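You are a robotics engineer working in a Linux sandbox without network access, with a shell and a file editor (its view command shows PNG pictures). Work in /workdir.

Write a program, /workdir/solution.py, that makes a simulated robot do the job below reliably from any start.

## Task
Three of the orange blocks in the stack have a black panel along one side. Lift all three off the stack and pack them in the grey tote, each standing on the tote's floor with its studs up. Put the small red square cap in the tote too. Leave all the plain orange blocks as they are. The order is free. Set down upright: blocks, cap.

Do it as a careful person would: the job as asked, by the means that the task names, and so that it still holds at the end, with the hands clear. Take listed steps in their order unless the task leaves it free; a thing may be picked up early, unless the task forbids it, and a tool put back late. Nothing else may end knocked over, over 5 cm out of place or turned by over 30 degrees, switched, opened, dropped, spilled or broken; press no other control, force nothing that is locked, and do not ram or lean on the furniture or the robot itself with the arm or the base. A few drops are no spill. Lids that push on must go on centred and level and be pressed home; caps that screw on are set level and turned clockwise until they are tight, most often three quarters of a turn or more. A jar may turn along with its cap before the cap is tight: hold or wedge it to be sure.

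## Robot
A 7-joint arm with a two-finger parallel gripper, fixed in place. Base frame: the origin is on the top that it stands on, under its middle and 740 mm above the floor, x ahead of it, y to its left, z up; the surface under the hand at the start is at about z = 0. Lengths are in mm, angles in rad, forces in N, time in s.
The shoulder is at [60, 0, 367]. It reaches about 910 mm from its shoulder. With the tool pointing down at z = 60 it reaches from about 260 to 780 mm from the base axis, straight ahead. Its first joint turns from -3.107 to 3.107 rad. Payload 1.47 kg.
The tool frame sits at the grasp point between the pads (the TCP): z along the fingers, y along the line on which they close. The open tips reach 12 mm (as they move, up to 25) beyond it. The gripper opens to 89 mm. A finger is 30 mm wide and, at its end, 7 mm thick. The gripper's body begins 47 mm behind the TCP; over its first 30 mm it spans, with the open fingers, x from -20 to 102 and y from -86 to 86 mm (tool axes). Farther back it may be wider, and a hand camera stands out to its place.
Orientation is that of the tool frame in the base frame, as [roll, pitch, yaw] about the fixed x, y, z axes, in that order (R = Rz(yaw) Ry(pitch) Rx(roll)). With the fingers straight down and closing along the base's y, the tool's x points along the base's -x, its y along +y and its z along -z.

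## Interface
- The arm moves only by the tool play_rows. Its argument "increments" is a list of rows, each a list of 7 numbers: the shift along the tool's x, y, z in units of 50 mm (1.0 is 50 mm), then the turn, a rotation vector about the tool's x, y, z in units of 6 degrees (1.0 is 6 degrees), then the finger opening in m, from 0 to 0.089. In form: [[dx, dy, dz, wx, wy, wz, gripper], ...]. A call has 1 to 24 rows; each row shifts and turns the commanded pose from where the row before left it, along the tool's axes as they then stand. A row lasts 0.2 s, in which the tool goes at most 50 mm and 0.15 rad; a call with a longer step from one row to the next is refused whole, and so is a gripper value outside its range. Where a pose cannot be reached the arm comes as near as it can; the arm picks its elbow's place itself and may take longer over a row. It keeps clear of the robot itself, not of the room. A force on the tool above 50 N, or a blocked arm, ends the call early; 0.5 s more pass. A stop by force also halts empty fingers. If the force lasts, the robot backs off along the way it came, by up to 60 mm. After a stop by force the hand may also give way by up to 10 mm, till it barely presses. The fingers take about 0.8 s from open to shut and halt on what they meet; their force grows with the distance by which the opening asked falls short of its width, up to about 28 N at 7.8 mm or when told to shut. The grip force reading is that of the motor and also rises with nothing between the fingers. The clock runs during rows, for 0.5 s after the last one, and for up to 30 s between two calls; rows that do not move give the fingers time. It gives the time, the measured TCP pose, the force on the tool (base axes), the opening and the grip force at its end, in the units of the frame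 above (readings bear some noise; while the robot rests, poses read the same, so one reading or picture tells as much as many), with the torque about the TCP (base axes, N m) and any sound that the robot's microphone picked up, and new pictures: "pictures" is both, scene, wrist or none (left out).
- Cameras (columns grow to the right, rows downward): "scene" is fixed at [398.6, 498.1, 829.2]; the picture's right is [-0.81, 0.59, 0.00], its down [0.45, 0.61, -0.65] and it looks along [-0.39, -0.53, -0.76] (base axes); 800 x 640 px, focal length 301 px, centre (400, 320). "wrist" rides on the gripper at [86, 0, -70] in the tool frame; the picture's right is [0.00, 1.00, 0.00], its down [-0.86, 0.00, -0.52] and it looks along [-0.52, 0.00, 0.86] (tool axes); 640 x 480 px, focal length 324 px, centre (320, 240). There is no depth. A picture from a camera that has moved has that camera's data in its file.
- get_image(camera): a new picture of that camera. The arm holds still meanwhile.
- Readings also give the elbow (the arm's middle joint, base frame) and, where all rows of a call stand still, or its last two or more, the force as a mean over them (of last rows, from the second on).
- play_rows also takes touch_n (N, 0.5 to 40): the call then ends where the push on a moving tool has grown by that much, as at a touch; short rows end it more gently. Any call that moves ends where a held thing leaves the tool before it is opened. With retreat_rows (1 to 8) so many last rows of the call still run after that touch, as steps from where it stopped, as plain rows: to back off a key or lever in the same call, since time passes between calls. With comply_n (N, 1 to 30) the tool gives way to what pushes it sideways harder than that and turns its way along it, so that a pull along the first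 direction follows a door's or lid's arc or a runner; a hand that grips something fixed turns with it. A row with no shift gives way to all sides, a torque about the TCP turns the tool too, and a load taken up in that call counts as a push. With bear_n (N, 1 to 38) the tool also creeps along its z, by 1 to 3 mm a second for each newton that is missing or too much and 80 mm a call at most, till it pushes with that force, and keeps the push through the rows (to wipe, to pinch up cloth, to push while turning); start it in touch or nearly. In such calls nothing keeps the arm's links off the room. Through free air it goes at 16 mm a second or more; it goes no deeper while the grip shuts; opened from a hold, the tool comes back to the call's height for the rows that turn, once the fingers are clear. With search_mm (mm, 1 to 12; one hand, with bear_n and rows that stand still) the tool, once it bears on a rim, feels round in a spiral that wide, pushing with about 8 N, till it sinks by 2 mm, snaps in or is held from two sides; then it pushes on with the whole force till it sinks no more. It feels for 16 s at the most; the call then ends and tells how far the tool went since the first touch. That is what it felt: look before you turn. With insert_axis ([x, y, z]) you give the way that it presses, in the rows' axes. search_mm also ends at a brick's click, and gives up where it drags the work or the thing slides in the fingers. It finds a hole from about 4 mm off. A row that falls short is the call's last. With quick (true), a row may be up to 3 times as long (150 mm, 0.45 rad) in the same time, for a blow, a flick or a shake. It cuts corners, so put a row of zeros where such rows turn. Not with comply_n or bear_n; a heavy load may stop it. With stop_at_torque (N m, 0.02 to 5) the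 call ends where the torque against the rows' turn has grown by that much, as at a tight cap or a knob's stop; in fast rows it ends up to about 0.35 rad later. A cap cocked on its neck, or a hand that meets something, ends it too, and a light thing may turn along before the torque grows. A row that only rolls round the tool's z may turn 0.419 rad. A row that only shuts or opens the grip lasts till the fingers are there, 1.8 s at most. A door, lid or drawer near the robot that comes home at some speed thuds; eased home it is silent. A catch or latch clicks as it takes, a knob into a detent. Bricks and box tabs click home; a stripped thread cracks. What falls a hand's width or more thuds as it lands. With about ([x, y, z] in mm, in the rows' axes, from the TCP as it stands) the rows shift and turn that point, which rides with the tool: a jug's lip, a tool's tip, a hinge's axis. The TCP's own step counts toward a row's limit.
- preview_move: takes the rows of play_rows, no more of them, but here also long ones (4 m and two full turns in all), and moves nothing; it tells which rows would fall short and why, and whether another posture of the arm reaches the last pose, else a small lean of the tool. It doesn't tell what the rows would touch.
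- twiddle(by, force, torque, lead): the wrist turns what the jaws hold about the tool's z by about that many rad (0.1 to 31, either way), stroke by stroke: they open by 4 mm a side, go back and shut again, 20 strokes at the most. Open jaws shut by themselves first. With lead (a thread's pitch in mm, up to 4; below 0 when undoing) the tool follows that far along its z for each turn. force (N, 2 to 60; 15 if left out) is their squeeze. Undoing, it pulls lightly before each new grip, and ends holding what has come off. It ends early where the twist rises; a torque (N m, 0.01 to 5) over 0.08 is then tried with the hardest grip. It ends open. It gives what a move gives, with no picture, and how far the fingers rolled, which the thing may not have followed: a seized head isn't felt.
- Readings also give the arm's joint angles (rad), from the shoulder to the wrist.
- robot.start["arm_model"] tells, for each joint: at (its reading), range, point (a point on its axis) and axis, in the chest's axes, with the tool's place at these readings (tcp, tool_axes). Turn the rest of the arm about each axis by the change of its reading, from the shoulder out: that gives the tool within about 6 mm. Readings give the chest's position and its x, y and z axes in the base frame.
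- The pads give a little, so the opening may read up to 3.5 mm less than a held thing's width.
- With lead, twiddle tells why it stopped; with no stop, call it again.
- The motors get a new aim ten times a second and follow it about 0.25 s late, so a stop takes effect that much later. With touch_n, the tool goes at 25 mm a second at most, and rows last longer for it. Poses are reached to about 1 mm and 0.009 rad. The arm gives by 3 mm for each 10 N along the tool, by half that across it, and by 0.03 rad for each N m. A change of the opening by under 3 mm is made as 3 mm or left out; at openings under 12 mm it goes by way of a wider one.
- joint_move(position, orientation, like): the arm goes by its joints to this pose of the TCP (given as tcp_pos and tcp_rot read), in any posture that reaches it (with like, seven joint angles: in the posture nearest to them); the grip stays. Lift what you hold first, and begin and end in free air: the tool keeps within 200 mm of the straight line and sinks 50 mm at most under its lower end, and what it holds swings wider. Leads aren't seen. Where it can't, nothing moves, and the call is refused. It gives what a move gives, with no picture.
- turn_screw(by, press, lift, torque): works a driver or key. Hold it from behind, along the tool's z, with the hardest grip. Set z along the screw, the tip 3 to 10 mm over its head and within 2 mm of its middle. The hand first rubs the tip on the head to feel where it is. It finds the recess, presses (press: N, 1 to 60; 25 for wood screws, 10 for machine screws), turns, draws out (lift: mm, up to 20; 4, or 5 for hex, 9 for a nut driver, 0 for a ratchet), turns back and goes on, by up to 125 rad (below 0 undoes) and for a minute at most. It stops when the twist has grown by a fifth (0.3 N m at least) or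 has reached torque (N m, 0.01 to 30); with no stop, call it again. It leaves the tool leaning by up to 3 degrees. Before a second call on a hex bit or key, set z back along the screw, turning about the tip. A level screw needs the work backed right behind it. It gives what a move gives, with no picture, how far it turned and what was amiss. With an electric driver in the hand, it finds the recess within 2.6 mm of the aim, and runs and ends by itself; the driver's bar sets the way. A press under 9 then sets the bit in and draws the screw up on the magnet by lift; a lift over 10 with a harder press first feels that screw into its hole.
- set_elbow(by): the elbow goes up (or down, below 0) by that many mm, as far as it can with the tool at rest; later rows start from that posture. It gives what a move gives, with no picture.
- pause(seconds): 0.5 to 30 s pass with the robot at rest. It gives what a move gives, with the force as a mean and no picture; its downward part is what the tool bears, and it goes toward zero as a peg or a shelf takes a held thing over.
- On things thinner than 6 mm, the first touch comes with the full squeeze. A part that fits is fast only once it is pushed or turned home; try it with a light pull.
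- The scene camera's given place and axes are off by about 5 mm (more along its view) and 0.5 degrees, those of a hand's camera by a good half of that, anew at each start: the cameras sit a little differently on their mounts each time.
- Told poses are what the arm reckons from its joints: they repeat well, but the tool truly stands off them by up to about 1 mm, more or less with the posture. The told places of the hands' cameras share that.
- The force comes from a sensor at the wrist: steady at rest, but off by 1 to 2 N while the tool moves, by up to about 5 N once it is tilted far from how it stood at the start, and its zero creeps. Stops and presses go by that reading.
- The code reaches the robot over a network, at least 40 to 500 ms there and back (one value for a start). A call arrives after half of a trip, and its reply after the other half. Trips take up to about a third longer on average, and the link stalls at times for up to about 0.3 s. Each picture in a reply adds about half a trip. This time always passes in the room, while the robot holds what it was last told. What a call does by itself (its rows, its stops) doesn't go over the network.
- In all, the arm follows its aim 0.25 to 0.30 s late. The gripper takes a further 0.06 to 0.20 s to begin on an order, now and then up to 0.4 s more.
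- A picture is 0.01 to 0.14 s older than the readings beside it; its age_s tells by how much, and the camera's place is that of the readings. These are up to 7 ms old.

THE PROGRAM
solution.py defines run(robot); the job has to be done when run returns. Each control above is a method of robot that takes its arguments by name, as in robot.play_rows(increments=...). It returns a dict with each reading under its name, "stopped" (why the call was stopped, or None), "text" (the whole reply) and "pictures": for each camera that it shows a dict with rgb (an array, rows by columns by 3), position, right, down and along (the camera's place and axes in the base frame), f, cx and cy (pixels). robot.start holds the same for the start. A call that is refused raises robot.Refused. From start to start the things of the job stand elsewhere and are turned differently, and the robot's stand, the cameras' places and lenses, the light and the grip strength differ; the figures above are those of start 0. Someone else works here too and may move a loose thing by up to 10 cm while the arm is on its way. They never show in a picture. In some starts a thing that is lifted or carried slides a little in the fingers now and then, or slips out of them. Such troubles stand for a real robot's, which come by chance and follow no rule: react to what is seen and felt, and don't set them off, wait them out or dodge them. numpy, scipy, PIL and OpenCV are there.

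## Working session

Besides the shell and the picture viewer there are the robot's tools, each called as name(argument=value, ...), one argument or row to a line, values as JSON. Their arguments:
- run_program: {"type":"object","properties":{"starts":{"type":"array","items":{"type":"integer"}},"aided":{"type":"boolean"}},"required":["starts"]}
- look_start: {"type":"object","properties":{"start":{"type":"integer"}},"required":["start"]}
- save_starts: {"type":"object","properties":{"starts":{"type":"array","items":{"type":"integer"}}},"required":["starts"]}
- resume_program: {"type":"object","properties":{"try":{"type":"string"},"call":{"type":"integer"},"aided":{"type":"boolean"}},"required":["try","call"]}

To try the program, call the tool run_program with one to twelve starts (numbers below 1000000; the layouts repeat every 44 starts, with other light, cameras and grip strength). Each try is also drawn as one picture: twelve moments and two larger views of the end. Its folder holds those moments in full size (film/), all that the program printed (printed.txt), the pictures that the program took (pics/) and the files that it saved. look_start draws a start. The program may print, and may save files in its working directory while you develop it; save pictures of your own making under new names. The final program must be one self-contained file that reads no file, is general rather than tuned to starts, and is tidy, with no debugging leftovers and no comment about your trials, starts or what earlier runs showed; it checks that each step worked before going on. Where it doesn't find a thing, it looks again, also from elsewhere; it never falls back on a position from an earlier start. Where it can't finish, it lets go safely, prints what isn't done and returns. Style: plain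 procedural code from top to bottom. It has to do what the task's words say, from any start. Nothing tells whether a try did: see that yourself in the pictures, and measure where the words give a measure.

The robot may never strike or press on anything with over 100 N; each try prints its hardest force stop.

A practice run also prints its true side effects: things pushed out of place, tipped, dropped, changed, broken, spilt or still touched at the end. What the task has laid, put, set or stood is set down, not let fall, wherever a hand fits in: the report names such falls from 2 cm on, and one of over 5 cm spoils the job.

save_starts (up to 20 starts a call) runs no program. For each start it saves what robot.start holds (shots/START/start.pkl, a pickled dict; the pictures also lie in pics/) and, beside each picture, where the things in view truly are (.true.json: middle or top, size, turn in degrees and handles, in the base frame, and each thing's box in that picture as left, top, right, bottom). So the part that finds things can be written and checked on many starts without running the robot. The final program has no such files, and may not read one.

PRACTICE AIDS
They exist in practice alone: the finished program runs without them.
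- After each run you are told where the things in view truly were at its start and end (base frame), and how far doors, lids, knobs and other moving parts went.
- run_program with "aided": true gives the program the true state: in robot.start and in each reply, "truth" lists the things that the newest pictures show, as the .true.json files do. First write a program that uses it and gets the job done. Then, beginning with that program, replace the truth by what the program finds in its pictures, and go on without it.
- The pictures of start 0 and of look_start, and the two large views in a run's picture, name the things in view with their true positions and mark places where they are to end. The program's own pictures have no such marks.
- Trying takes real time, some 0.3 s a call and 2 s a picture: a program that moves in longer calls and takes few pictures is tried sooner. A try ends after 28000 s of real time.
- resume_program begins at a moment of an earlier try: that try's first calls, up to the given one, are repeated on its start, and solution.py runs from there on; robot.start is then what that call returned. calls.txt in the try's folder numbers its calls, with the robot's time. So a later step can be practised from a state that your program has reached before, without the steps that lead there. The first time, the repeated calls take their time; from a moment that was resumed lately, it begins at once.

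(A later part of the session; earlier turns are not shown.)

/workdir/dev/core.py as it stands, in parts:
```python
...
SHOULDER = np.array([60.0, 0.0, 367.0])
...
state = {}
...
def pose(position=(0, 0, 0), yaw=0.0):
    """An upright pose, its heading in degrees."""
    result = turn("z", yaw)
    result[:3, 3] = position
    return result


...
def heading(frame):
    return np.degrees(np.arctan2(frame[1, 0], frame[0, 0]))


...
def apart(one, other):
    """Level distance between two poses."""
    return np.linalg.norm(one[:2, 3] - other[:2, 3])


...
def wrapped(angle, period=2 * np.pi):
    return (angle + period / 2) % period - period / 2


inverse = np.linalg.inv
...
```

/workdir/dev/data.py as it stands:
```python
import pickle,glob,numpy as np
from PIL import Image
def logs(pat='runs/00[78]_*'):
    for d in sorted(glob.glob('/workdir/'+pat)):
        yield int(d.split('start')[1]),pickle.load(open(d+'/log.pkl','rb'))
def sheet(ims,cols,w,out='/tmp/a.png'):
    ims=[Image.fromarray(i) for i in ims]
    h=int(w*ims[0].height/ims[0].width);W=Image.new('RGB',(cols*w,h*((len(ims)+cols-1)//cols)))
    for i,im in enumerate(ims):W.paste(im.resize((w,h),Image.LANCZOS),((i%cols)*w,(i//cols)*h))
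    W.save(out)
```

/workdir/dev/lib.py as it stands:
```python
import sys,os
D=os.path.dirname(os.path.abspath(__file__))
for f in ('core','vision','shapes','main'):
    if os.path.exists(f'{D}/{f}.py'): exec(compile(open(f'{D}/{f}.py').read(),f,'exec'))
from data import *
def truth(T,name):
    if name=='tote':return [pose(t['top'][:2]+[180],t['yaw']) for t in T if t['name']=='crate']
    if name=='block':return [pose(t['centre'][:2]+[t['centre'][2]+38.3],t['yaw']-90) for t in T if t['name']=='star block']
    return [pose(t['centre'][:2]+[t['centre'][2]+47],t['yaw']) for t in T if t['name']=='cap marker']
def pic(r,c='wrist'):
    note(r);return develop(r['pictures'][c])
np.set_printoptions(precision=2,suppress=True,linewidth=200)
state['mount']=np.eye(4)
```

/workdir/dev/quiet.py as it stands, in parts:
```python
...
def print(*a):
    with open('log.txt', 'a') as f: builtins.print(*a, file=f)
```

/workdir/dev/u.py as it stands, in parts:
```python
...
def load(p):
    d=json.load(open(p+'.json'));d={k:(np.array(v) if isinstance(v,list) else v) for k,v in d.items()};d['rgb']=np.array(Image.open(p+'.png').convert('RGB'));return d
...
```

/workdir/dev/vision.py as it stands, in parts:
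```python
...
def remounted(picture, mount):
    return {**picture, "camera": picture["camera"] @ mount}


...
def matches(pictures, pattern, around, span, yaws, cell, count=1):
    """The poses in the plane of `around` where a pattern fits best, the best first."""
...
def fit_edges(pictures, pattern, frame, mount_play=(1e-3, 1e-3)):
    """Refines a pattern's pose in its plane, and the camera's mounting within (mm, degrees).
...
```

run_program(
  starts=[4,5,7,10,14,17,18,27],
  aided=true,
)

```text
start 4: the program ran to its end; ended at 37 s after 20 calls; force stops 0; side effects: none; picture: runs/009_start4/film.png
truly, at the start (base frame, mm): star block middle [657.0, -583.0, 222.0], turned 87.0 degrees; crate top [360.0, -136.0, 4.0], turned -114.0 degrees; star block middle [452.0, -573.0, 222.0], turned 87.0 degrees; star block middle [448.0, -676.0, 222.0], turned 87.0 degrees; cap marker middle [1.0, -354.0, 47.0], turned 8.0 degrees; block middle [-137.0, -624.0, 64.0], turned 148.0 degrees
truly, at the end (base frame, mm): star block middle [657.0, -583.0, 222.0], turned 87.0 degrees; crate top [360.0, -136.0, 4.0], turned -114.0 degrees; star block middle [452.0, -573.0, 222.0], turned 87.0 degrees; star block middle [448.0, -676.0, 222.0], turned 87.0 degrees; cap marker middle [1.0, -354.0, 47.0], turned 8.0 degrees

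start 5: the program ran to its end; ended at 40 s after 20 calls; force stops 0; side effects: none; picture: runs/009_start5/film.png
truly, at the start (base frame, mm): star block middle [807.0, -333.0, 222.0], turned 87.0 degrees; crate top [503.0, 358.0, 4.0], turned -77.0 degrees; star block middle [602.0, -323.0, 222.0], turned 87.0 degrees; star block middle [598.0, -426.0, 222.0], turned 87.0 degrees; cap marker middle [278.0, -35.0, 47.0], turned -59.0 degrees; block middle [603.0, -323.0, 121.0], turned 87.0 degrees
truly, at the end (base frame, mm): star block middle [807.0, -333.0, 222.0], turned 87.0 degrees; crate top [503.0, 358.0, 4.0], turned -77.0 degrees; star block middle [602.0, -323.0, 222.0], turned 87.0 degrees; star block middle [598.0, -426.0, 222.0], turned 87.0 degrees; cap marker middle [278.0, -35.0, 47.0], turned -59.0 degrees

start 7: the program ran to its end; ended at 43 s after 20 calls; force stops 0; side effects: none; picture: runs/009_start7/film.png
truly, at the start (base frame, mm): star block middle [683.0, 456.0, 222.0], turned 177.0 degrees; crate top [254.0, 390.0, 4.0], turned 135.0 degrees; star block middle [673.0, 252.0, 222.0], turned 177.0 degrees; star block middle [776.0, 247.0, 222.0], turned 177.0 degrees; cap marker middle [473.0, -283.0, 47.0], turned -80.0 degrees
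truly, at the end (base frame, mm): star block middle [683.0, 456.0, 222.0], turned 177.0 degrees; crate top [254.0, 390.0, 4.0], turned 135.0 degrees; star block middle [673.0, 252.0, 222.0], turned 177.0 degrees; star block middle [776.0, 247.0, 222.0], turned 177.0 degrees; cap marker middle [473.0, -283.0, 47.0], turned -80.0 degrees

start 10: the program ran to its end; ended at 44 s after 20 calls; force stops 0; side effects: none; picture: runs/009_start10/film.png
truly, at the start (base frame, mm): star block middle [594.0, 123.0, 222.0], turned 132.0 degrees; crate top [245.0, 432.0, 4.0], turned 179.0 degrees; star block middle [442.0, -15.0, 222.0], turned 132.0 degrees; star block middle [512.0, -91.0, 222.0], turned 132.0 degrees; cap marker middle [211.0, -293.0, 47.0], turned 138.0 degrees; grey tote middle [245.0, 432.0, 90.0], turned 179.0 degrees
truly, at the end (base frame, mm): star block middle [594.0, 123.0, 222.0], turned 132.0 degrees; crate top [245.0, 432.0, 4.0], turned 179.0 degrees; star block middle [442.0, -15.0, 222.0], turned 132.0 degrees; star block middle [512.0, -91.0, 222.0], turned 132.0 degrees; cap marker middle [211.0, -293.0, 47.0], turned 138.0 degrees; block middle [664.0, 47.0, 222.0], turned 132.0 degrees; block middle [581.0, -167.0, 222.0], turned 132.0 degrees

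start 14: the program crashed; ended at 34 s after 19 calls; force stops 0; side effects: none; picture: runs/009_start14/film.png
truly, at the start (base frame, mm): star block middle [144.0, 583.0, 222.0], turned -93.0 degrees; crate top [452.0, 123.0, 4.0], turned -21.0 degrees; star block middle [348.0, 573.0, 222.0], turned -93.0 degrees; star block middle [353.0, 676.0, 222.0], turned -93.0 degrees; cap marker middle [833.0, 272.0, 47.0], turned 12.0 degrees; grey tote middle [452.0, 123.0, 90.0], turned -21.0 degrees
truly, at the end (base frame, mm): star block middle [144.0, 583.0, 222.0], turned -93.0 degrees; crate top [452.0, 123.0, 4.0], turned -21.0 degrees; star block middle [348.0, 573.0, 222.0], turned -93.0 degrees; star block middle [353.0, 676.0, 222.0], turned -93.0 degrees; cap marker middle [833.0, 272.0, 47.0], turned 12.0 degrees
Traceback (most recent call last):
  File "solution.py", line 346, in run
    swing(robot, pose((500, 0, 600), b) @ turn('x', 180) @ turn('y', 100)); snap('cam')
    ~~~~~^^^^^^^^^^^^^^^^^^^^^^^^^^^^^^^^^^^^^^^^^^^^^^^^^^^^^^^^^^^^^^^^^
  File "solution.py", line 288, in swing
    reply = note(robot.joint_move(position=goal[:3, 3].tolist(),
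                 ~~~~~~~~~~~~~~~~^^^^^^^^^^^^^^^^^^^^^^^^^^^^^^^
Refused: it found no way there; nothing moved

start 17: the program ran to its end; ended at 38 s after 20 calls; force stops 0; side effects: none; picture: runs/009_start17/film.png
truly, at the start (base frame, mm): star block middle [633.0, 606.0, 222.0], turned 177.0 degrees; crate top [96.0, 430.0, 4.0], turned 93.0 degrees; star block middle [623.0, 402.0, 222.0], turned 177.0 degrees; star block middle [726.0, 397.0, 222.0], turned 177.0 degrees; cap marker middle [320.0, -65.0, 47.0], turned -72.0 degrees; grey tote middle [96.0, 430.0, 90.0], turned 93.0 degrees
truly, at the end (base frame, mm): star block middle [633.0, 606.0, 222.0], turned 177.0 degrees; crate top [96.0, 430.0, 4.0], turned 93.0 degrees; star block middle [623.0, 402.0, 222.0], turned 177.0 degrees; star block middle [726.0, 397.0, 222.0], turned 177.0 degrees; cap marker middle [320.0, -65.0, 47.0], turned -72.0 degrees

start 18: the program ran to its end; ended at 41 s after 20 calls; force stops 0; side effects: none; picture: runs/009_start18/film.png
truly, at the start (base frame, mm): star block middle [94.0, 533.0, 222.0], turned -93.0 degrees; crate top [425.0, -161.0, 4.0], turned -36.0 degrees; star block middle [298.0, 523.0, 222.0], turned -93.0 degrees; star block middle [303.0, 626.0, 222.0], turned -93.0 degrees; cap marker middle [749.0, 303.0, 47.0], turned -14.0 degrees; grey tote middle [425.0, -161.0, 90.0], turned -36.0 degrees
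truly, at the end (base frame, mm): star block middle [94.0, 533.0, 222.0], turned -93.0 degrees; crate top [425.0, -161.0, 4.0], turned -36.0 degrees; star block middle [298.0, 523.0, 222.0], turned -93.0 degrees; star block middle [303.0, 626.0, 222.0], turned -93.0 degrees; cap marker middle [749.0, 303.0, 47.0], turned -14.0 degrees

start 27: the program ran to its end; ended at 39 s after 20 calls; force stops 0; side effects: none; picture: runs/009_start27/film.png
truly, at the start (base frame, mm): star block middle [806.0, -333.0, 222.0], turned 87.0 degrees; crate top [541.0, 91.0, 4.0], turned 62.0 degrees; star block middle [602.0, -323.0, 222.0], turned 87.0 degrees; star block middle [597.0, -426.0, 222.0], turned 87.0 degrees; cap marker middle [297.0, -331.0, 47.0], turned 30.0 degrees; block middle [593.0, -529.0, 222.0], turned 87.0 degrees; block middle [602.0, -323.0, 121.0], turned 87.0 degrees; block middle [597.0, -427.0, 121.0], turned 87.0 degrees; block middle [587.0, -632.0, 222.0], turned 87.0 degrees
truly, at the end (base frame, mm): star block middle [806.0, -333.0, 222.0], turned 87.0 degrees; crate top [541.0, 91.0, 4.0], turned 62.0 degrees; star block middle [602.0, -323.0, 222.0], turned 87.0 degrees; star block middle [597.0, -426.0, 222.0], turned 87.0 degrees; cap marker middle [297.0, -331.0, 47.0], turned 30.0 degrees
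```

```bash
cd /workdir/dev
grep -A2 dict_keys ../runs/009_start4/log.txt | cut -c1-300; cat > t2.py <<'E'
from lib import *
import json,time
ims=[]
for s,L in logs('runs/009*'):
    T0=json.load(open(f'../shots/{s}/pics/000_scene.true.json'))['things'];tote=truth(T0,'tote')[0];B=truth(T0,'block')
    state['mount']=np.eye(4)
    sw=[pic(r) for t,r,g in L if t=='sweep'];ca=[pic(r) for t,r,g in L if t=='calib']
    b=min(B,key=lambda b:np.linalg.norm(b[:3,3]-SHOULDER))
    e,q,m=fit_edges(ca,TOP_EDGES,b@pose((2,-2,0),1),(3,.3))
    o=f"{s} {(inverse(b)@e)[:2,3]} {heading(inverse(b)@e):.1f} q{q:.2f} m{m[:3,3]} {Rotation.from_matrix(m[:3,:3]).as_rotvec(degrees=True)}"
    sw=[remounted(p,m) for p in sw];t0=time.time()
    M=matches(sw,RIM,pose((350,0,180)),750,np.arange(0,180,3),4,2)
    e,q,_=fit_edges(sw,RIM,M[0][1])
    sec=[x for x in M if apart(x[1],M[0][1])>60][0][0]
    print(o,f"| tote {M[0][0]:.2f} {sec:.2f} {(inverse(tote)@e)[:2,3]} {wrapped(heading(inverse(tote)@e),180):.1f} q{q:.2f} {time.time()-t0:.1f}s")
    if s==17:ims+=[p['rgb'] for p in sw+ca]
    if s in(4,17):
        ims.append(np.array(Image.open(sorted(glob.glob(f'/workdir/runs/009_start{s}/pics/*wrist.png'))[-1]).convert('RGB')))
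    if s==17:
        for p in (sw[3],sw[2]):ims.append((np.nan_to_num(np.dstack([p['red'],p['orange'],0*p['red']]),nan=.3)*255).astype('u1'))
sheet(ims,4,420)
E
python3 t2.py
```

```text
dict_keys(['stopped', 'text', 'taken', 'truth', 'pictures']) taken
cam 36.8 [0.497, 0.49, 0.002, 1.374, -1.475, 2.482, 1.824]
10 [ 0.04 -0.18] 0.5 q0.95 m[ 1.48 -1.63  3.08] [-0.19 -0.31  0.03] | tote 1.25 0.75 [1.79 1.24] -0.1 q0.80 1.7s
14 [2.37 0.82] 0.3 q0.98 m[-2.43  1.21  2.02] [-0.06  0.12 -0.  ] | tote 1.11 0.62 [-1.14 -1.75] -0.5 q0.80 1.5s
17 [-2.97  0.42] -0.1 q1.00 m[0.66 3.18 3.69] [-0.09 -0.05 -0.  ] | tote 1.18 0.63 [-1.9   0.94] -0.8 q0.75 1.4s
18 [-0.94  0.19] -0.0 q1.00 m[2.26 1.27 6.68] [-0.11 -0.12  0.  ] | tote 1.22 0.63 [0.57 0.73] 0.1 q0.54 1.5s
27 [-0.84 -0.7 ] -0.0 q0.98 m[ 3.95 -4.67 -1.  ] [-0.22 -0.34 -0.  ] | tote 1.16 0.67 [-4.28 -0.7 ] -0.1 q0.94 1.5s
4 [-0.29  0.39] 0.3 q0.99 m[ 2.89 -0.61  9.85] [ 0.04 -0.08 -0.  ] | tote 0.88 0.54 [-1.36 -0.21] 0.2 q0.78 1.4s
5 [0.4  2.16] 0.2 q0.97 m[ 4.51 -1.05  4.62] [-0.36 -0.48  0.  ] | tote 1.23 0.61 [ 2.7  -3.77] -0.4 q0.73 1.5s
7 [0.83 0.06] -0.1 q0.90 m[ 1.12 -4.02  3.13] [-0.46 -0.15 -0.  ] | tote 1.11 0.58 [-2.31  0.77] 0.2 q0.89 1.4s
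```

View /tmp/a.png

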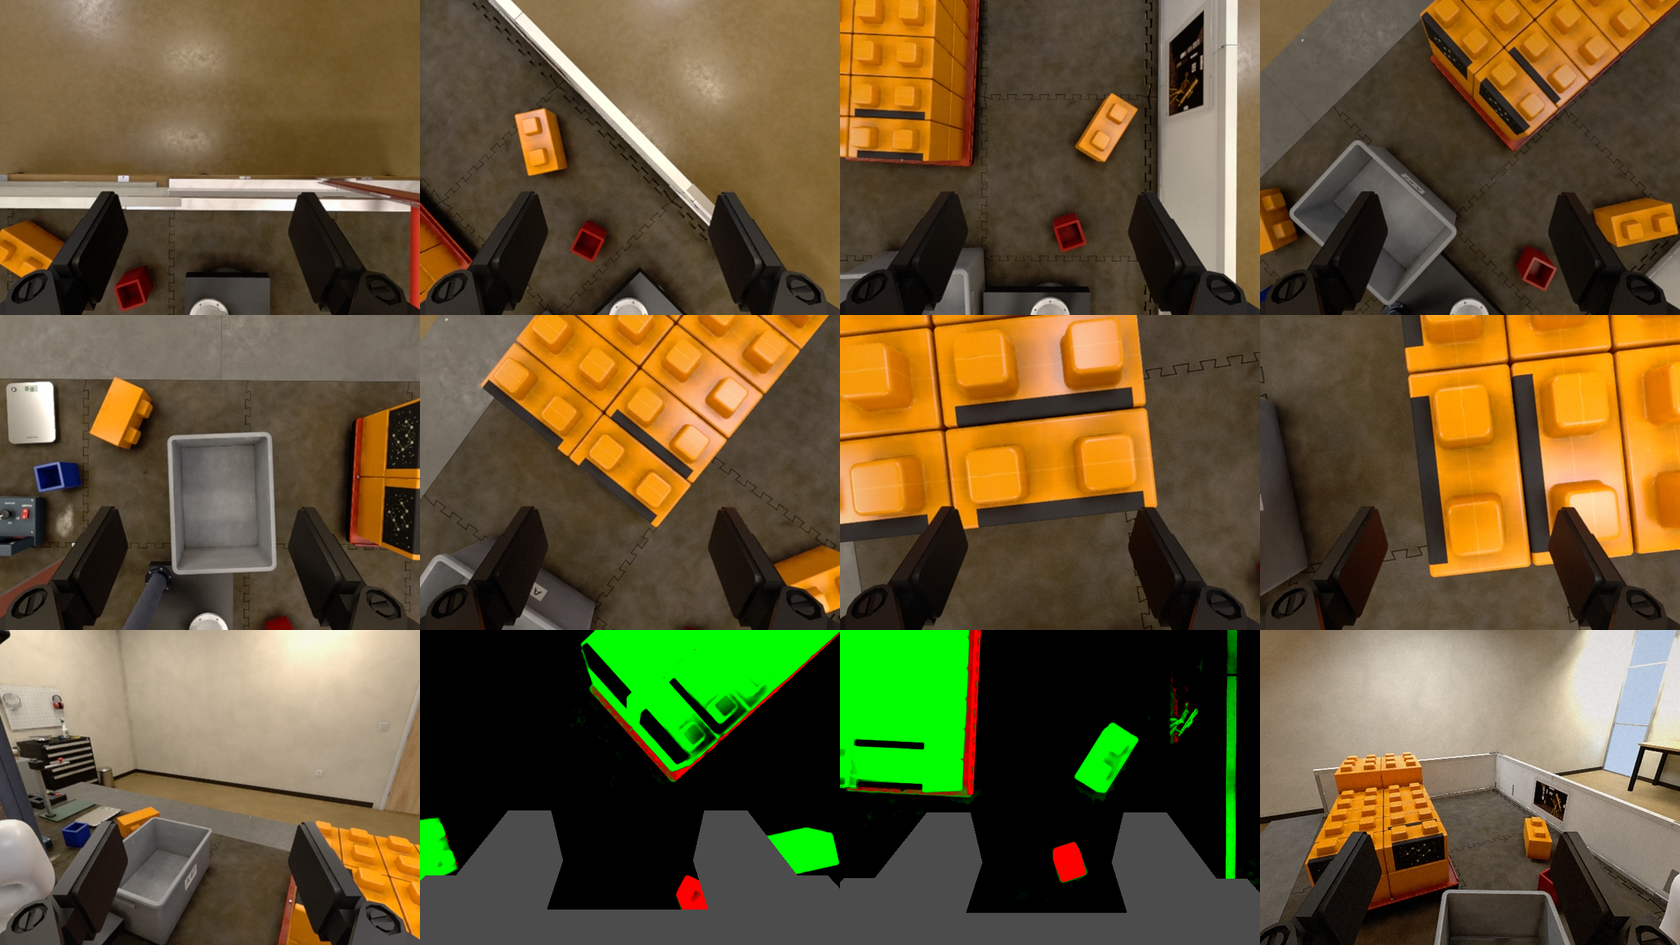

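```bash
cd /workdir && ls -la . dev runs | head -80 && cat dev/core.py
```

```text
.:
total 48
drwxr-xr-x  7 agent agent  4096 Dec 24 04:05 .
drwxr-xr-x 22 root  root   4096 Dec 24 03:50 ..
drwxr-xr-x  2 agent agent  4096 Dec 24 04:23 dev
drwxr-xr-x  2 agent agent  4096 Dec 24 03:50 pics
drwxr-xr-x 30 agent agent  4096 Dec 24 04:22 runs
drwxr-xr-x 34 agent agent  4096 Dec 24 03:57 shots
-rw-r--r--  1 agent agent 14842 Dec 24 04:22 solution.py
drwxr-xr-x  3 agent agent  4096 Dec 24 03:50 start0

dev:
total 84
drwxr-xr-x 2 agent agent  4096 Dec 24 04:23 .
drwxr-xr-x 7 agent agent  4096 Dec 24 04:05 ..
-rw-r--r-- 1 agent agent  6690 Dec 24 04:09 aided.py
-rw-r--r-- 1 agent agent  2688 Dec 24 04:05 base.py
-rw-r--r-- 1 agent agent 13710 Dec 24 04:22 core.py
-rw-r--r-- 1 agent agent   499 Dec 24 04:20 data.py
-rw-r--r-- 1 agent agent   705 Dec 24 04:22 lib.py
-rw-r--r-- 1 agent agent   338 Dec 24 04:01 mont.py
-rw-r--r-- 1 agent agent   990 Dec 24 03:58 pack.py
-rw-r--r-- 1 agent agent    95 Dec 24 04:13 quiet.py
-rw-r--r-- 1 agent agent  1037 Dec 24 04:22 sweep.py
-rw-r--r-- 1 agent agent   657 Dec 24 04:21 t1.py
-rw-r--r-- 1 agent agent  1273 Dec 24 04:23 t2.py
-rw-r--r-- 1 agent agent   956 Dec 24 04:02 u.py
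-rw-r--r-- 1 agent agent  9862 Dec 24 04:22 vision.py

runs:
total 120
drwxr-xr-x 30 agent agent 4096 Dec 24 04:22 .
drwxr-xr-x  7 agent agent 4096 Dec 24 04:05 ..
drwxr-xr-x  4 agent agent 4096 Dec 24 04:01 003_start2
drwxr-xr-x  4 agent agent 4096 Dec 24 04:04 004_start4
drwxr-xr-x  4 agent agent 4096 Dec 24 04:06 005_start4
drwxr-xr-x  4 agent agent 4096 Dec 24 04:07 006_start4
drwxr-xr-x  4 agent agent 4096 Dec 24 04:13 007_start0
drwxr-xr-x  4 agent agent 4096 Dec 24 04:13 007_start1
drwxr-xr-x  4 agent agent 4096 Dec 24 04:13 007_start4
drwxr-xr-x  4 agent agent 4096 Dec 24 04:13 007_start6
drwxr-xr-x  4 agent agent 4096 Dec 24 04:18 008_start10
drwxr-xr-x  4 agent agent 4096 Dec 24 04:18 008_start11
drwxr-xr-x  4 agent agent 4096 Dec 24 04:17 008_start14
drwxr-xr-x  4 agent agent 4096 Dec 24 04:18 008_start17
drwxr-xr-x  4 agent agent 4096 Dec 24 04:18 008_start18
drwxr-xr-x  4 agent agent 4096 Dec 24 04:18 008_start2
drwxr-xr-x  4 agent agent 4096 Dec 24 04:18 008_start24
drwxr-xr-x  4 agent agent 4096 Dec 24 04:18 008_start27
drwxr-xr-x  4 agent agent 4096 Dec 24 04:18 008_start3
drwxr-xr-x  4 agent agent 4096 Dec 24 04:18 008_start5
drwxr-xr-x  4 agent agent 4096 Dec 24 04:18 008_start7
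drwxr-xr-x  4 agent agent 4096 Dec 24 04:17 008_start8
drwxr-xr-x  4 agent agent 4096 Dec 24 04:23 009_start10
drwxr-xr-x  4 agent agent 4096 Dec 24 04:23 009_start14
drwxr-xr-x  4 agent agent 4096 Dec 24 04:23 009_start17
drwxr-xr-x  4 agent agent 4096 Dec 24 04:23 009_start18
drwxr-xr-x  4 agent agent 4096 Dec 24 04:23 009_start27
drwxr-xr-x  4 agent agent 4096 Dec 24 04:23 009_start4
drwxr-xr-x  4 agent agent 4096 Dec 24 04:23 009_start5
drwxr-xr-x  4 agent agent 4096 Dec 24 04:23 009_start7
"""Packs the three panelled blocks and the red cap into the grey tote.

The tote's floor has room for the three blocks only, so the cap, which has a
socket underneath, is stood on one of their studs. Lengths are in mm. A pose is
a 4 x 4 matrix in the base frame.
"""
import itertools

import cv2
import numpy as np
from scipy import ndimage
from scipy.optimize import least_squares
from scipy.spatial.transform import Rotation

# A block's frame lies in the middle of its top face, x along its length.
BLOCK_HALF = np.array([101.5, 50.7])
BLOCK_HEIGHT = 101.6
STUD_X, STUD_HEIGHT, STUD_WIDTH = 50.5, 25.4, 54.0
STACK_TOP = 260.6
# The frames of the tote and the cap lie in the middle of their rims.
TOTE_OUTER, TOTE_INNER = np.array([199.0, 149.0]), np.array([187.5, 137.5])
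TOTE_HEIGHT, TOTE_FLOOR = 180.0, 4.0
CAP_HALF, CAP_WALL, CAP_HEIGHT = 43.0, 8.0, 94.0

# Ways to fill the tote: x, y and heading of each block in the tote's frame.
LAYOUTS = [[(112, 0, 90), (-61.5, 62, 0), (-61.5, -62, 0)],
           [(-112, 0, 90), (61.5, 62, 0), (61.5, -62, 0)],
           [(-118, 0, 90), (0, 0, 90), (118, 0, 90)]]

SHOULDER = np.array([60.0, 0.0, 367.0])
UPPER_ARM, FOREARM, WRIST_OFFSET, HAND_LENGTH = 297.7, 351.2, 76.0, 247.0
CAMERA_AT = np.array([86.0, 0.0, -70.0])
CAMERA_ALONG = np.array([-0.5175, 0.0, 0.8557])
UP = np.array([0.0, 0.0, 1.0])

# The newest readings and what is known about the room.
state = {}


# ---------------------------------------------------------------- geometry

def pose(position=(0, 0, 0), yaw=0.0):
    """An upright pose, its heading in degrees."""
    result = turn("z", yaw)
    result[:3, 3] = position
    return result


def turn(axis, degrees):
    result = np.eye(4)
    result[:3, :3] = Rotation.from_euler(axis, degrees, degrees=True).as_matrix()
    return result


def nudge(change):
    """The pose made of a shift and a rotation vector in degrees."""
    result = np.eye(4)
    result[:3, :3] = cv2.Rodrigues(np.radians(change[3:]))[0]
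    result[:3, 3] = change[:3]
    return result


def shifted(poses, offset):
    result = np.array(poses, float)
    result[..., :3, 3] += offset
    return result


def carried(frame, points):
    """Points given in a frame (or in each of several), in its parent's frame."""
    return np.asarray(points, float) @ np.swapaxes(frame[..., :3, :3], -1, -2) + frame[..., None, :3, 3]


def heading(frame):
    return np.degrees(np.arctan2(frame[1, 0], frame[0, 0]))


def tilt(frame):
    return np.degrees(np.arccos(np.clip(frame[2, 2], -1, 1)))


def apart(one, other):
    """Level distance between two poses."""
    return np.linalg.norm(one[:2, 3] - other[:2, 3])


def unit(vectors):
    return vectors / (np.linalg.norm(vectors, axis=-1, keepdims=True) + 1e-9)


def dot(a, b):
    return np.sum(a * b, axis=-1)


def wrapped(angle, period=2 * np.pi):
    return (angle + period / 2) % period - period / 2


inverse = np.linalg.inv


# ---------------------------------------------------------------- arm model

def postures(tools):
    """Elbow-up joint angles for tool poses, with the places of elbow and wrist."""
    axis = tools[:, :3, 2]
    flange = tools[:, :3, 3] - HAND_LENGTH * axis - SHOULDER
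    forearm = unit(flange * [1, 1, 0])
    for _ in range(20):
        offset = unit(forearm - dot(forearm, axis)[:, None] * axis)
        wrist = flange - WRIST_OFFSET * offset
        out = unit(wrist * [1, 1, 0])
        reach = np.clip(np.linalg.norm(wrist, axis=1), 60, UPPER_ARM + FOREARM - 0.5)
        slope = np.arctan2(wrist[:, 2], dot(wrist, out))
        upper = slope + np.arccos((UPPER_ARM**2 + reach**2 - FOREARM**2) / (2 * UPPER_ARM * reach))
        lower = slope - np.arccos((FOREARM**2 + reach**2 - UPPER_ARM**2) / (2 * FOREARM * reach)) - 0.2225
        forearm = out * np.cos(lower)[:, None] + UP * np.sin(lower)[:, None]
    side = np.cross(UP, out)
    hinge = unit(np.cross(forearm, axis))
    shoulder = np.pi / 2 - upper - 0.1773
    joints = np.stack([np.arctan2(out[:, 1], out[:, 0]), shoulder, 0 * shoulder, np.pi / 2 - shoulder - lower,
                       np.arctan2(dot(np.cross(side, hinge), forearm), dot(side, hinge)),
                       np.arccos(np.clip(dot(forearm, axis), -1, 1)),
                       np.arctan2(-dot(offset, tools[:, :3, 1]), dot(offset, tools[:, :3, 0]))], axis=1)
    elbow = UPPER_ARM * (out * np.cos(upper)[:, None] + UP * np.sin(upper)[:, None])
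    return joints, elbow + SHOULDER, wrist + SHOULDER


def ramp(value, fine, limit):
    """A cost that is 0 up to `fine`, 1 at `limit` and infinite beyond it."""
    share = np.maximum((value - fine) / (limit - fine), 0)
    return np.where(share > 1, np.inf, share**2)


def strain(tools):
    """How awkward tool poses are for the arm; infinite where out of its reach."""
    joints, _, wrist = postures(tools)
    reach = np.linalg.norm(wrist - SHOULDER, axis=1)
    return (ramp(reach, 625, 645) + ramp(reach, 300, 245)
            + ramp(np.linalg.norm((wrist - SHOULDER)[:, :2], axis=1), 220, 150)
            + ramp(np.abs(joints[:, 0]), 1.8, 2.3) + ramp(joints[:, 1], -0.5, -0.9)
            + ramp(np.abs(joints[:, 4]), 1.0, 2.0)
            + ramp(joints[:, 5], 0.6, 0.25) + ramp(joints[:, 5], 1.9, 2.3)
            + ramp(np.abs(joints[:, 6]), 2.4, 2.9))


def tip_length(gap):
    """How far the finger tips stand beyond the TCP at this opening."""
    return np.sqrt(55**2 - (gap / 2 - 9)**2) - 30


def hand_balls(gap):
    """Balls (x, y, z, radius in the tool frame) that outline the hand."""
    balls = [(90, 0, -79, 19), (60, 0, -102, 10), (-43, 0, -88, 17), (-43, 0, -108, 17),
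             (0, 0, -160, 42), (0, 0, -200, 45), (0, 0, -245, 50)]
    for side in (-1, 1):
        balls += [(x, side * (gap / 2 + 5), z, 5) for x in (-11, 11) for z in (tip_length(gap) - 5, 0)]
        balls += [(0, side * (gap / 2 + 10), -22, 13), (0, side * (0.42 * gap + 32), -38, 9),
                  (0, side * (0.34 * gap + 49), -53, 7), (0, side * 29, -68, 27),
                  (0, side * 22, -100, 33), (0, side * 12, -130, 38)]
    return np.array(balls, float)


def box_distance(points, boxes):
    """Signed distance from points to the nearest of the boxes (pose, half sizes)."""
    nearest = np.full(points.shape[:-1], np.inf)
    for frame, half in boxes:
        over = np.abs((points - frame[:3, 3]) @ frame[:3, :3]) - half
        distance = np.linalg.norm(np.maximum(over, 0), axis=-1) + np.minimum(over.max(axis=-1), 0)
        nearest = np.minimum(nearest, distance)
    return nearest


def clearance(tools, gap, boxes):
    """Least distance of hand and forearm from the boxes and the table, for each tool pose."""
    balls = hand_balls(gap)
    _, elbow, wrist = postures(tools)
    arm = np.stack([wrist + share * (elbow - wrist) for share in (0, 0.25, 0.5, 0.75)], axis=1)
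    points = np.concatenate([carried(tools, balls[:, :3]), arm], axis=1)
    radii = np.concatenate([balls[:, 3], [62, 62, 70, 80]])
    return (np.minimum(box_distance(points, boxes), points[..., 2]) - radii).min(axis=1)


def tote_boxes(tote):
    boxes = []
    for side in (-1, 1):
        middle = side * (TOTE_OUTER + TOTE_INNER) / 2
        boxes.append((tote @ pose((middle[0], 0, -TOTE_HEIGHT / 2)), (7, TOTE_OUTER[1], TOTE_HEIGHT / 2)))
        boxes.append((tote @ pose((0, middle[1], -TOTE_HEIGHT / 2)), (TOTE_OUTER[0], 7, TOTE_HEIGHT / 2)))
    return boxes


def block_box(block):
    return (block @ pose((0, 0, (STUD_HEIGHT - BLOCK_HEIGHT) / 2)),
            (*BLOCK_HALF, (BLOCK_HEIGHT + STUD_HEIGHT) / 2))


# ---------------------------------------------------------------- grips

def stud_grip(side, lean, roll):
    """The tool's pose in a block's frame, closing lengthwise on the stud at +x."""
    grip = turn("y", roll) @ turn("z", 90 * side) @ turn("x", 180) @ turn("y", lean)
    tip = tip_length(STUD_WIDTH)
    corners = carried(grip, [(x, y, tip) for x in (-15, 15) for y in (-33, 33)])
    contact = carried(grip, [(-np.clip(lean, -11, 11), 0, tip)])[0]
    return shifted(grip, (STUD_X - contact[0], -contact[1], 1.5 - corners[:, 2].min()))


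def stud_grips():
    """Grips on a stud with their costs. Leaning ones serve what is very far or near."""
    choices = list(itertools.product((-1, 1), (-15, 0, 15, 25, 35, 44), (-3, 0, 3, 5, 7, 9)))
    return (np.array([stud_grip(*choice) for choice in choices]),
            np.array([(lean != 0) + (lean / 35)**2 + (roll / 4)**2 for _, lean, roll in choices]))


def wall_grips():
    """Grips on the wall at the cap's +x side with their costs."""
    choices = list(itertools.product((-1, 1), (-15, 0, 15, 25, 35)))
    return (np.array([pose((CAP_HALF - CAP_WALL / 2, 0, -4), 90 * side) @ pose((-0.3 * lean, 0, 0))
                      @ turn("x", 180) @ turn("y", lean) for side, lean in choices]),
            np.array([(lean / 25)**2 for _, lean in choices]))


def grip_costs(thing, grips, gap, boxes, lift):
    """What it costs to hold a thing at this pose by each grip, and `lift` above it."""
    tools = thing @ grips
    room = np.minimum(clearance(tools, gap, boxes), clearance(shifted(tools, UP * lift / 2), gap, boxes))
    return strain(tools) + strain(shifted(tools, UP * lift)) + 2 * ramp(room, 18, 5)


def slot_poses(tote, slot):
    """Both ways round for a block in a slot; a crosswise one leaves room for the knuckles."""
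    x, y, yaw = slot
    level = TOTE_FLOOR + BLOCK_HEIGHT - TOTE_HEIGHT
    return [tote @ pose((x, y, level), yaw + flip) @ pose((-9 if yaw else 0, 0, 0)) for flip in (0, 180)]


# ---------------------------------------------------------------- motion

def note(reply):
    tool = np.eye(4)
    tool[:3, :3] = Rotation.from_euler("xyz", reply["tcp_rot"]).as_matrix()
    tool[:3, 3] = reply["tcp_pos"]
    state.update(tool=tool, gap=reply["finger_gap"], joints=np.array(reply["joint angles"]),
                 force=np.array(reply.get("mean force", reply["wrist_force"])))
    return reply


def follow(robot, path, **options):
    """Plays a path of tool poses, one row each, till its end or a stop."""
    while True:
        rows, last = [], state["tool"]
        for tool in path[:24]:
            step = inverse(last) @ tool
            spin = Rotation.from_matrix(step[:3, :3]).as_rotvec(degrees=True)
            rows.append([*(step[:3, 3] / 50).tolist(), *(spin / 6).tolist(), state["opening"] / 1000])
            last = tool
        reply = note(robot.play_rows(increments=rows, **options))
        path = path[24:]
        if reply["stopped"] or not len(path):
            return reply


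def line(start, goal, step):
    spin = Rotation.from_matrix(start[:3, :3].T @ goal[:3, :3]).as_rotvec()
    way = goal[:3, 3] - start[:3, 3]
    count = int(max(np.linalg.norm(way) / step, np.linalg.norm(spin) / 0.1)) + 1
    path = []
    for share in np.arange(1, count + 1) / count:
        tool = shifted(start, share * way)
        tool[:3, :3] = start[:3, :3] @ Rotation.from_rotvec(share * spin).as_matrix()
        path.append(tool)
    return path


def move(robot, goal, step=25, **options):
    """Goes straight to a tool pose; tells whether it got there without a stop."""
    return not follow(robot, line(state["tool"], goal, step), **options)["stopped"]


def set_fingers(robot, opening):
    state["opening"] = opening
    follow(robot, [state["tool"]] * 3)


def swing(robot, goal):
    """Goes to a tool pose by the joints, ending with the elbow up."""
    reply = note(robot.joint_move(position=goal[:3, 3].tolist(),
                                  orientation=Rotation.from_matrix(goal[:3, :3]).as_euler("xyz").tolist(),
                                  like=postures(goal[None])[0][0].tolist()))
    return not reply["stopped"]


def arc(start, goal):
    """An eased path round the shoulder that turns the hand the way its last joint allows."""
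    ends = np.array([start, goal])
    places = ends[:, :3, 3] - SHOULDER * [1, 1, 0]
    radius, bearing = np.hypot(places[:, 0], places[:, 1]), np.arctan2(places[:, 1], places[:, 0])
    joints = postures(ends)[0]
    expected = np.diff(joints[:, 0] - joints[:, 6])[0]
    change = goal[:3, :3] @ start[:3, :3].T
    spin = expected + wrapped(np.arctan2(change[1, 0] - change[0, 1], change[0, 0] + change[1, 1]) - expected)
    rest = (Rotation.from_rotvec(-spin * UP) * Rotation.from_matrix(change)).as_rotvec()
    length = np.linalg.norm([np.ptp(radius), radius.max() * np.ptp(bearing), np.ptp(places[:, 2])])
    count = int(1.5 * max(length / 45, (abs(spin) + np.linalg.norm(rest)) / 0.13)) + 2
    path = []
    for time in np.arange(1, count + 1) / count:
        share = time * time * (3 - 2 * time)
        mix = np.array([1 - share, share])
        tool = pose((SHOULDER[0] + mix @ radius * np.cos(mix @ bearing),
                     mix @ radius * np.sin(mix @ bearing), mix @ places[:, 2]))
        rotation = Rotation.from_rotvec(share * spin * UP) * Rotation.from_rotvec(share * rest)
        tool[:3, :3] = rotation.as_matrix() @ start[:3, :3]
        path.append(tool)
    return path


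def view_pose(target, distance, twist=0):
    """An easy tool pose from which the hand camera looks steeply down at a point."""
    bearing = np.degrees(np.arctan2(target[1], target[0] - SHOULDER[0]))
    choices = list(itertools.product((0, -45, 45, -90, 90, -135, 135), (-15, 0, 10, 20, 31, 40, 50, 60)))
    tools = np.array([turn("z", bearing + yaw) @ turn("x", 180) @ turn("y", lean) for yaw, lean in choices])
    tools = shifted(tools, target - tools[:, :3, :3] @ (CAMERA_AT + distance * CAMERA_ALONG))
    costs = strain(tools) + [((lean - 31) / 25)**2 + ((yaw - twist) / 100)**2 for yaw, lean in choices]
    return tools[np.argmin(costs)] if np.isfinite(costs.min()) else None
```

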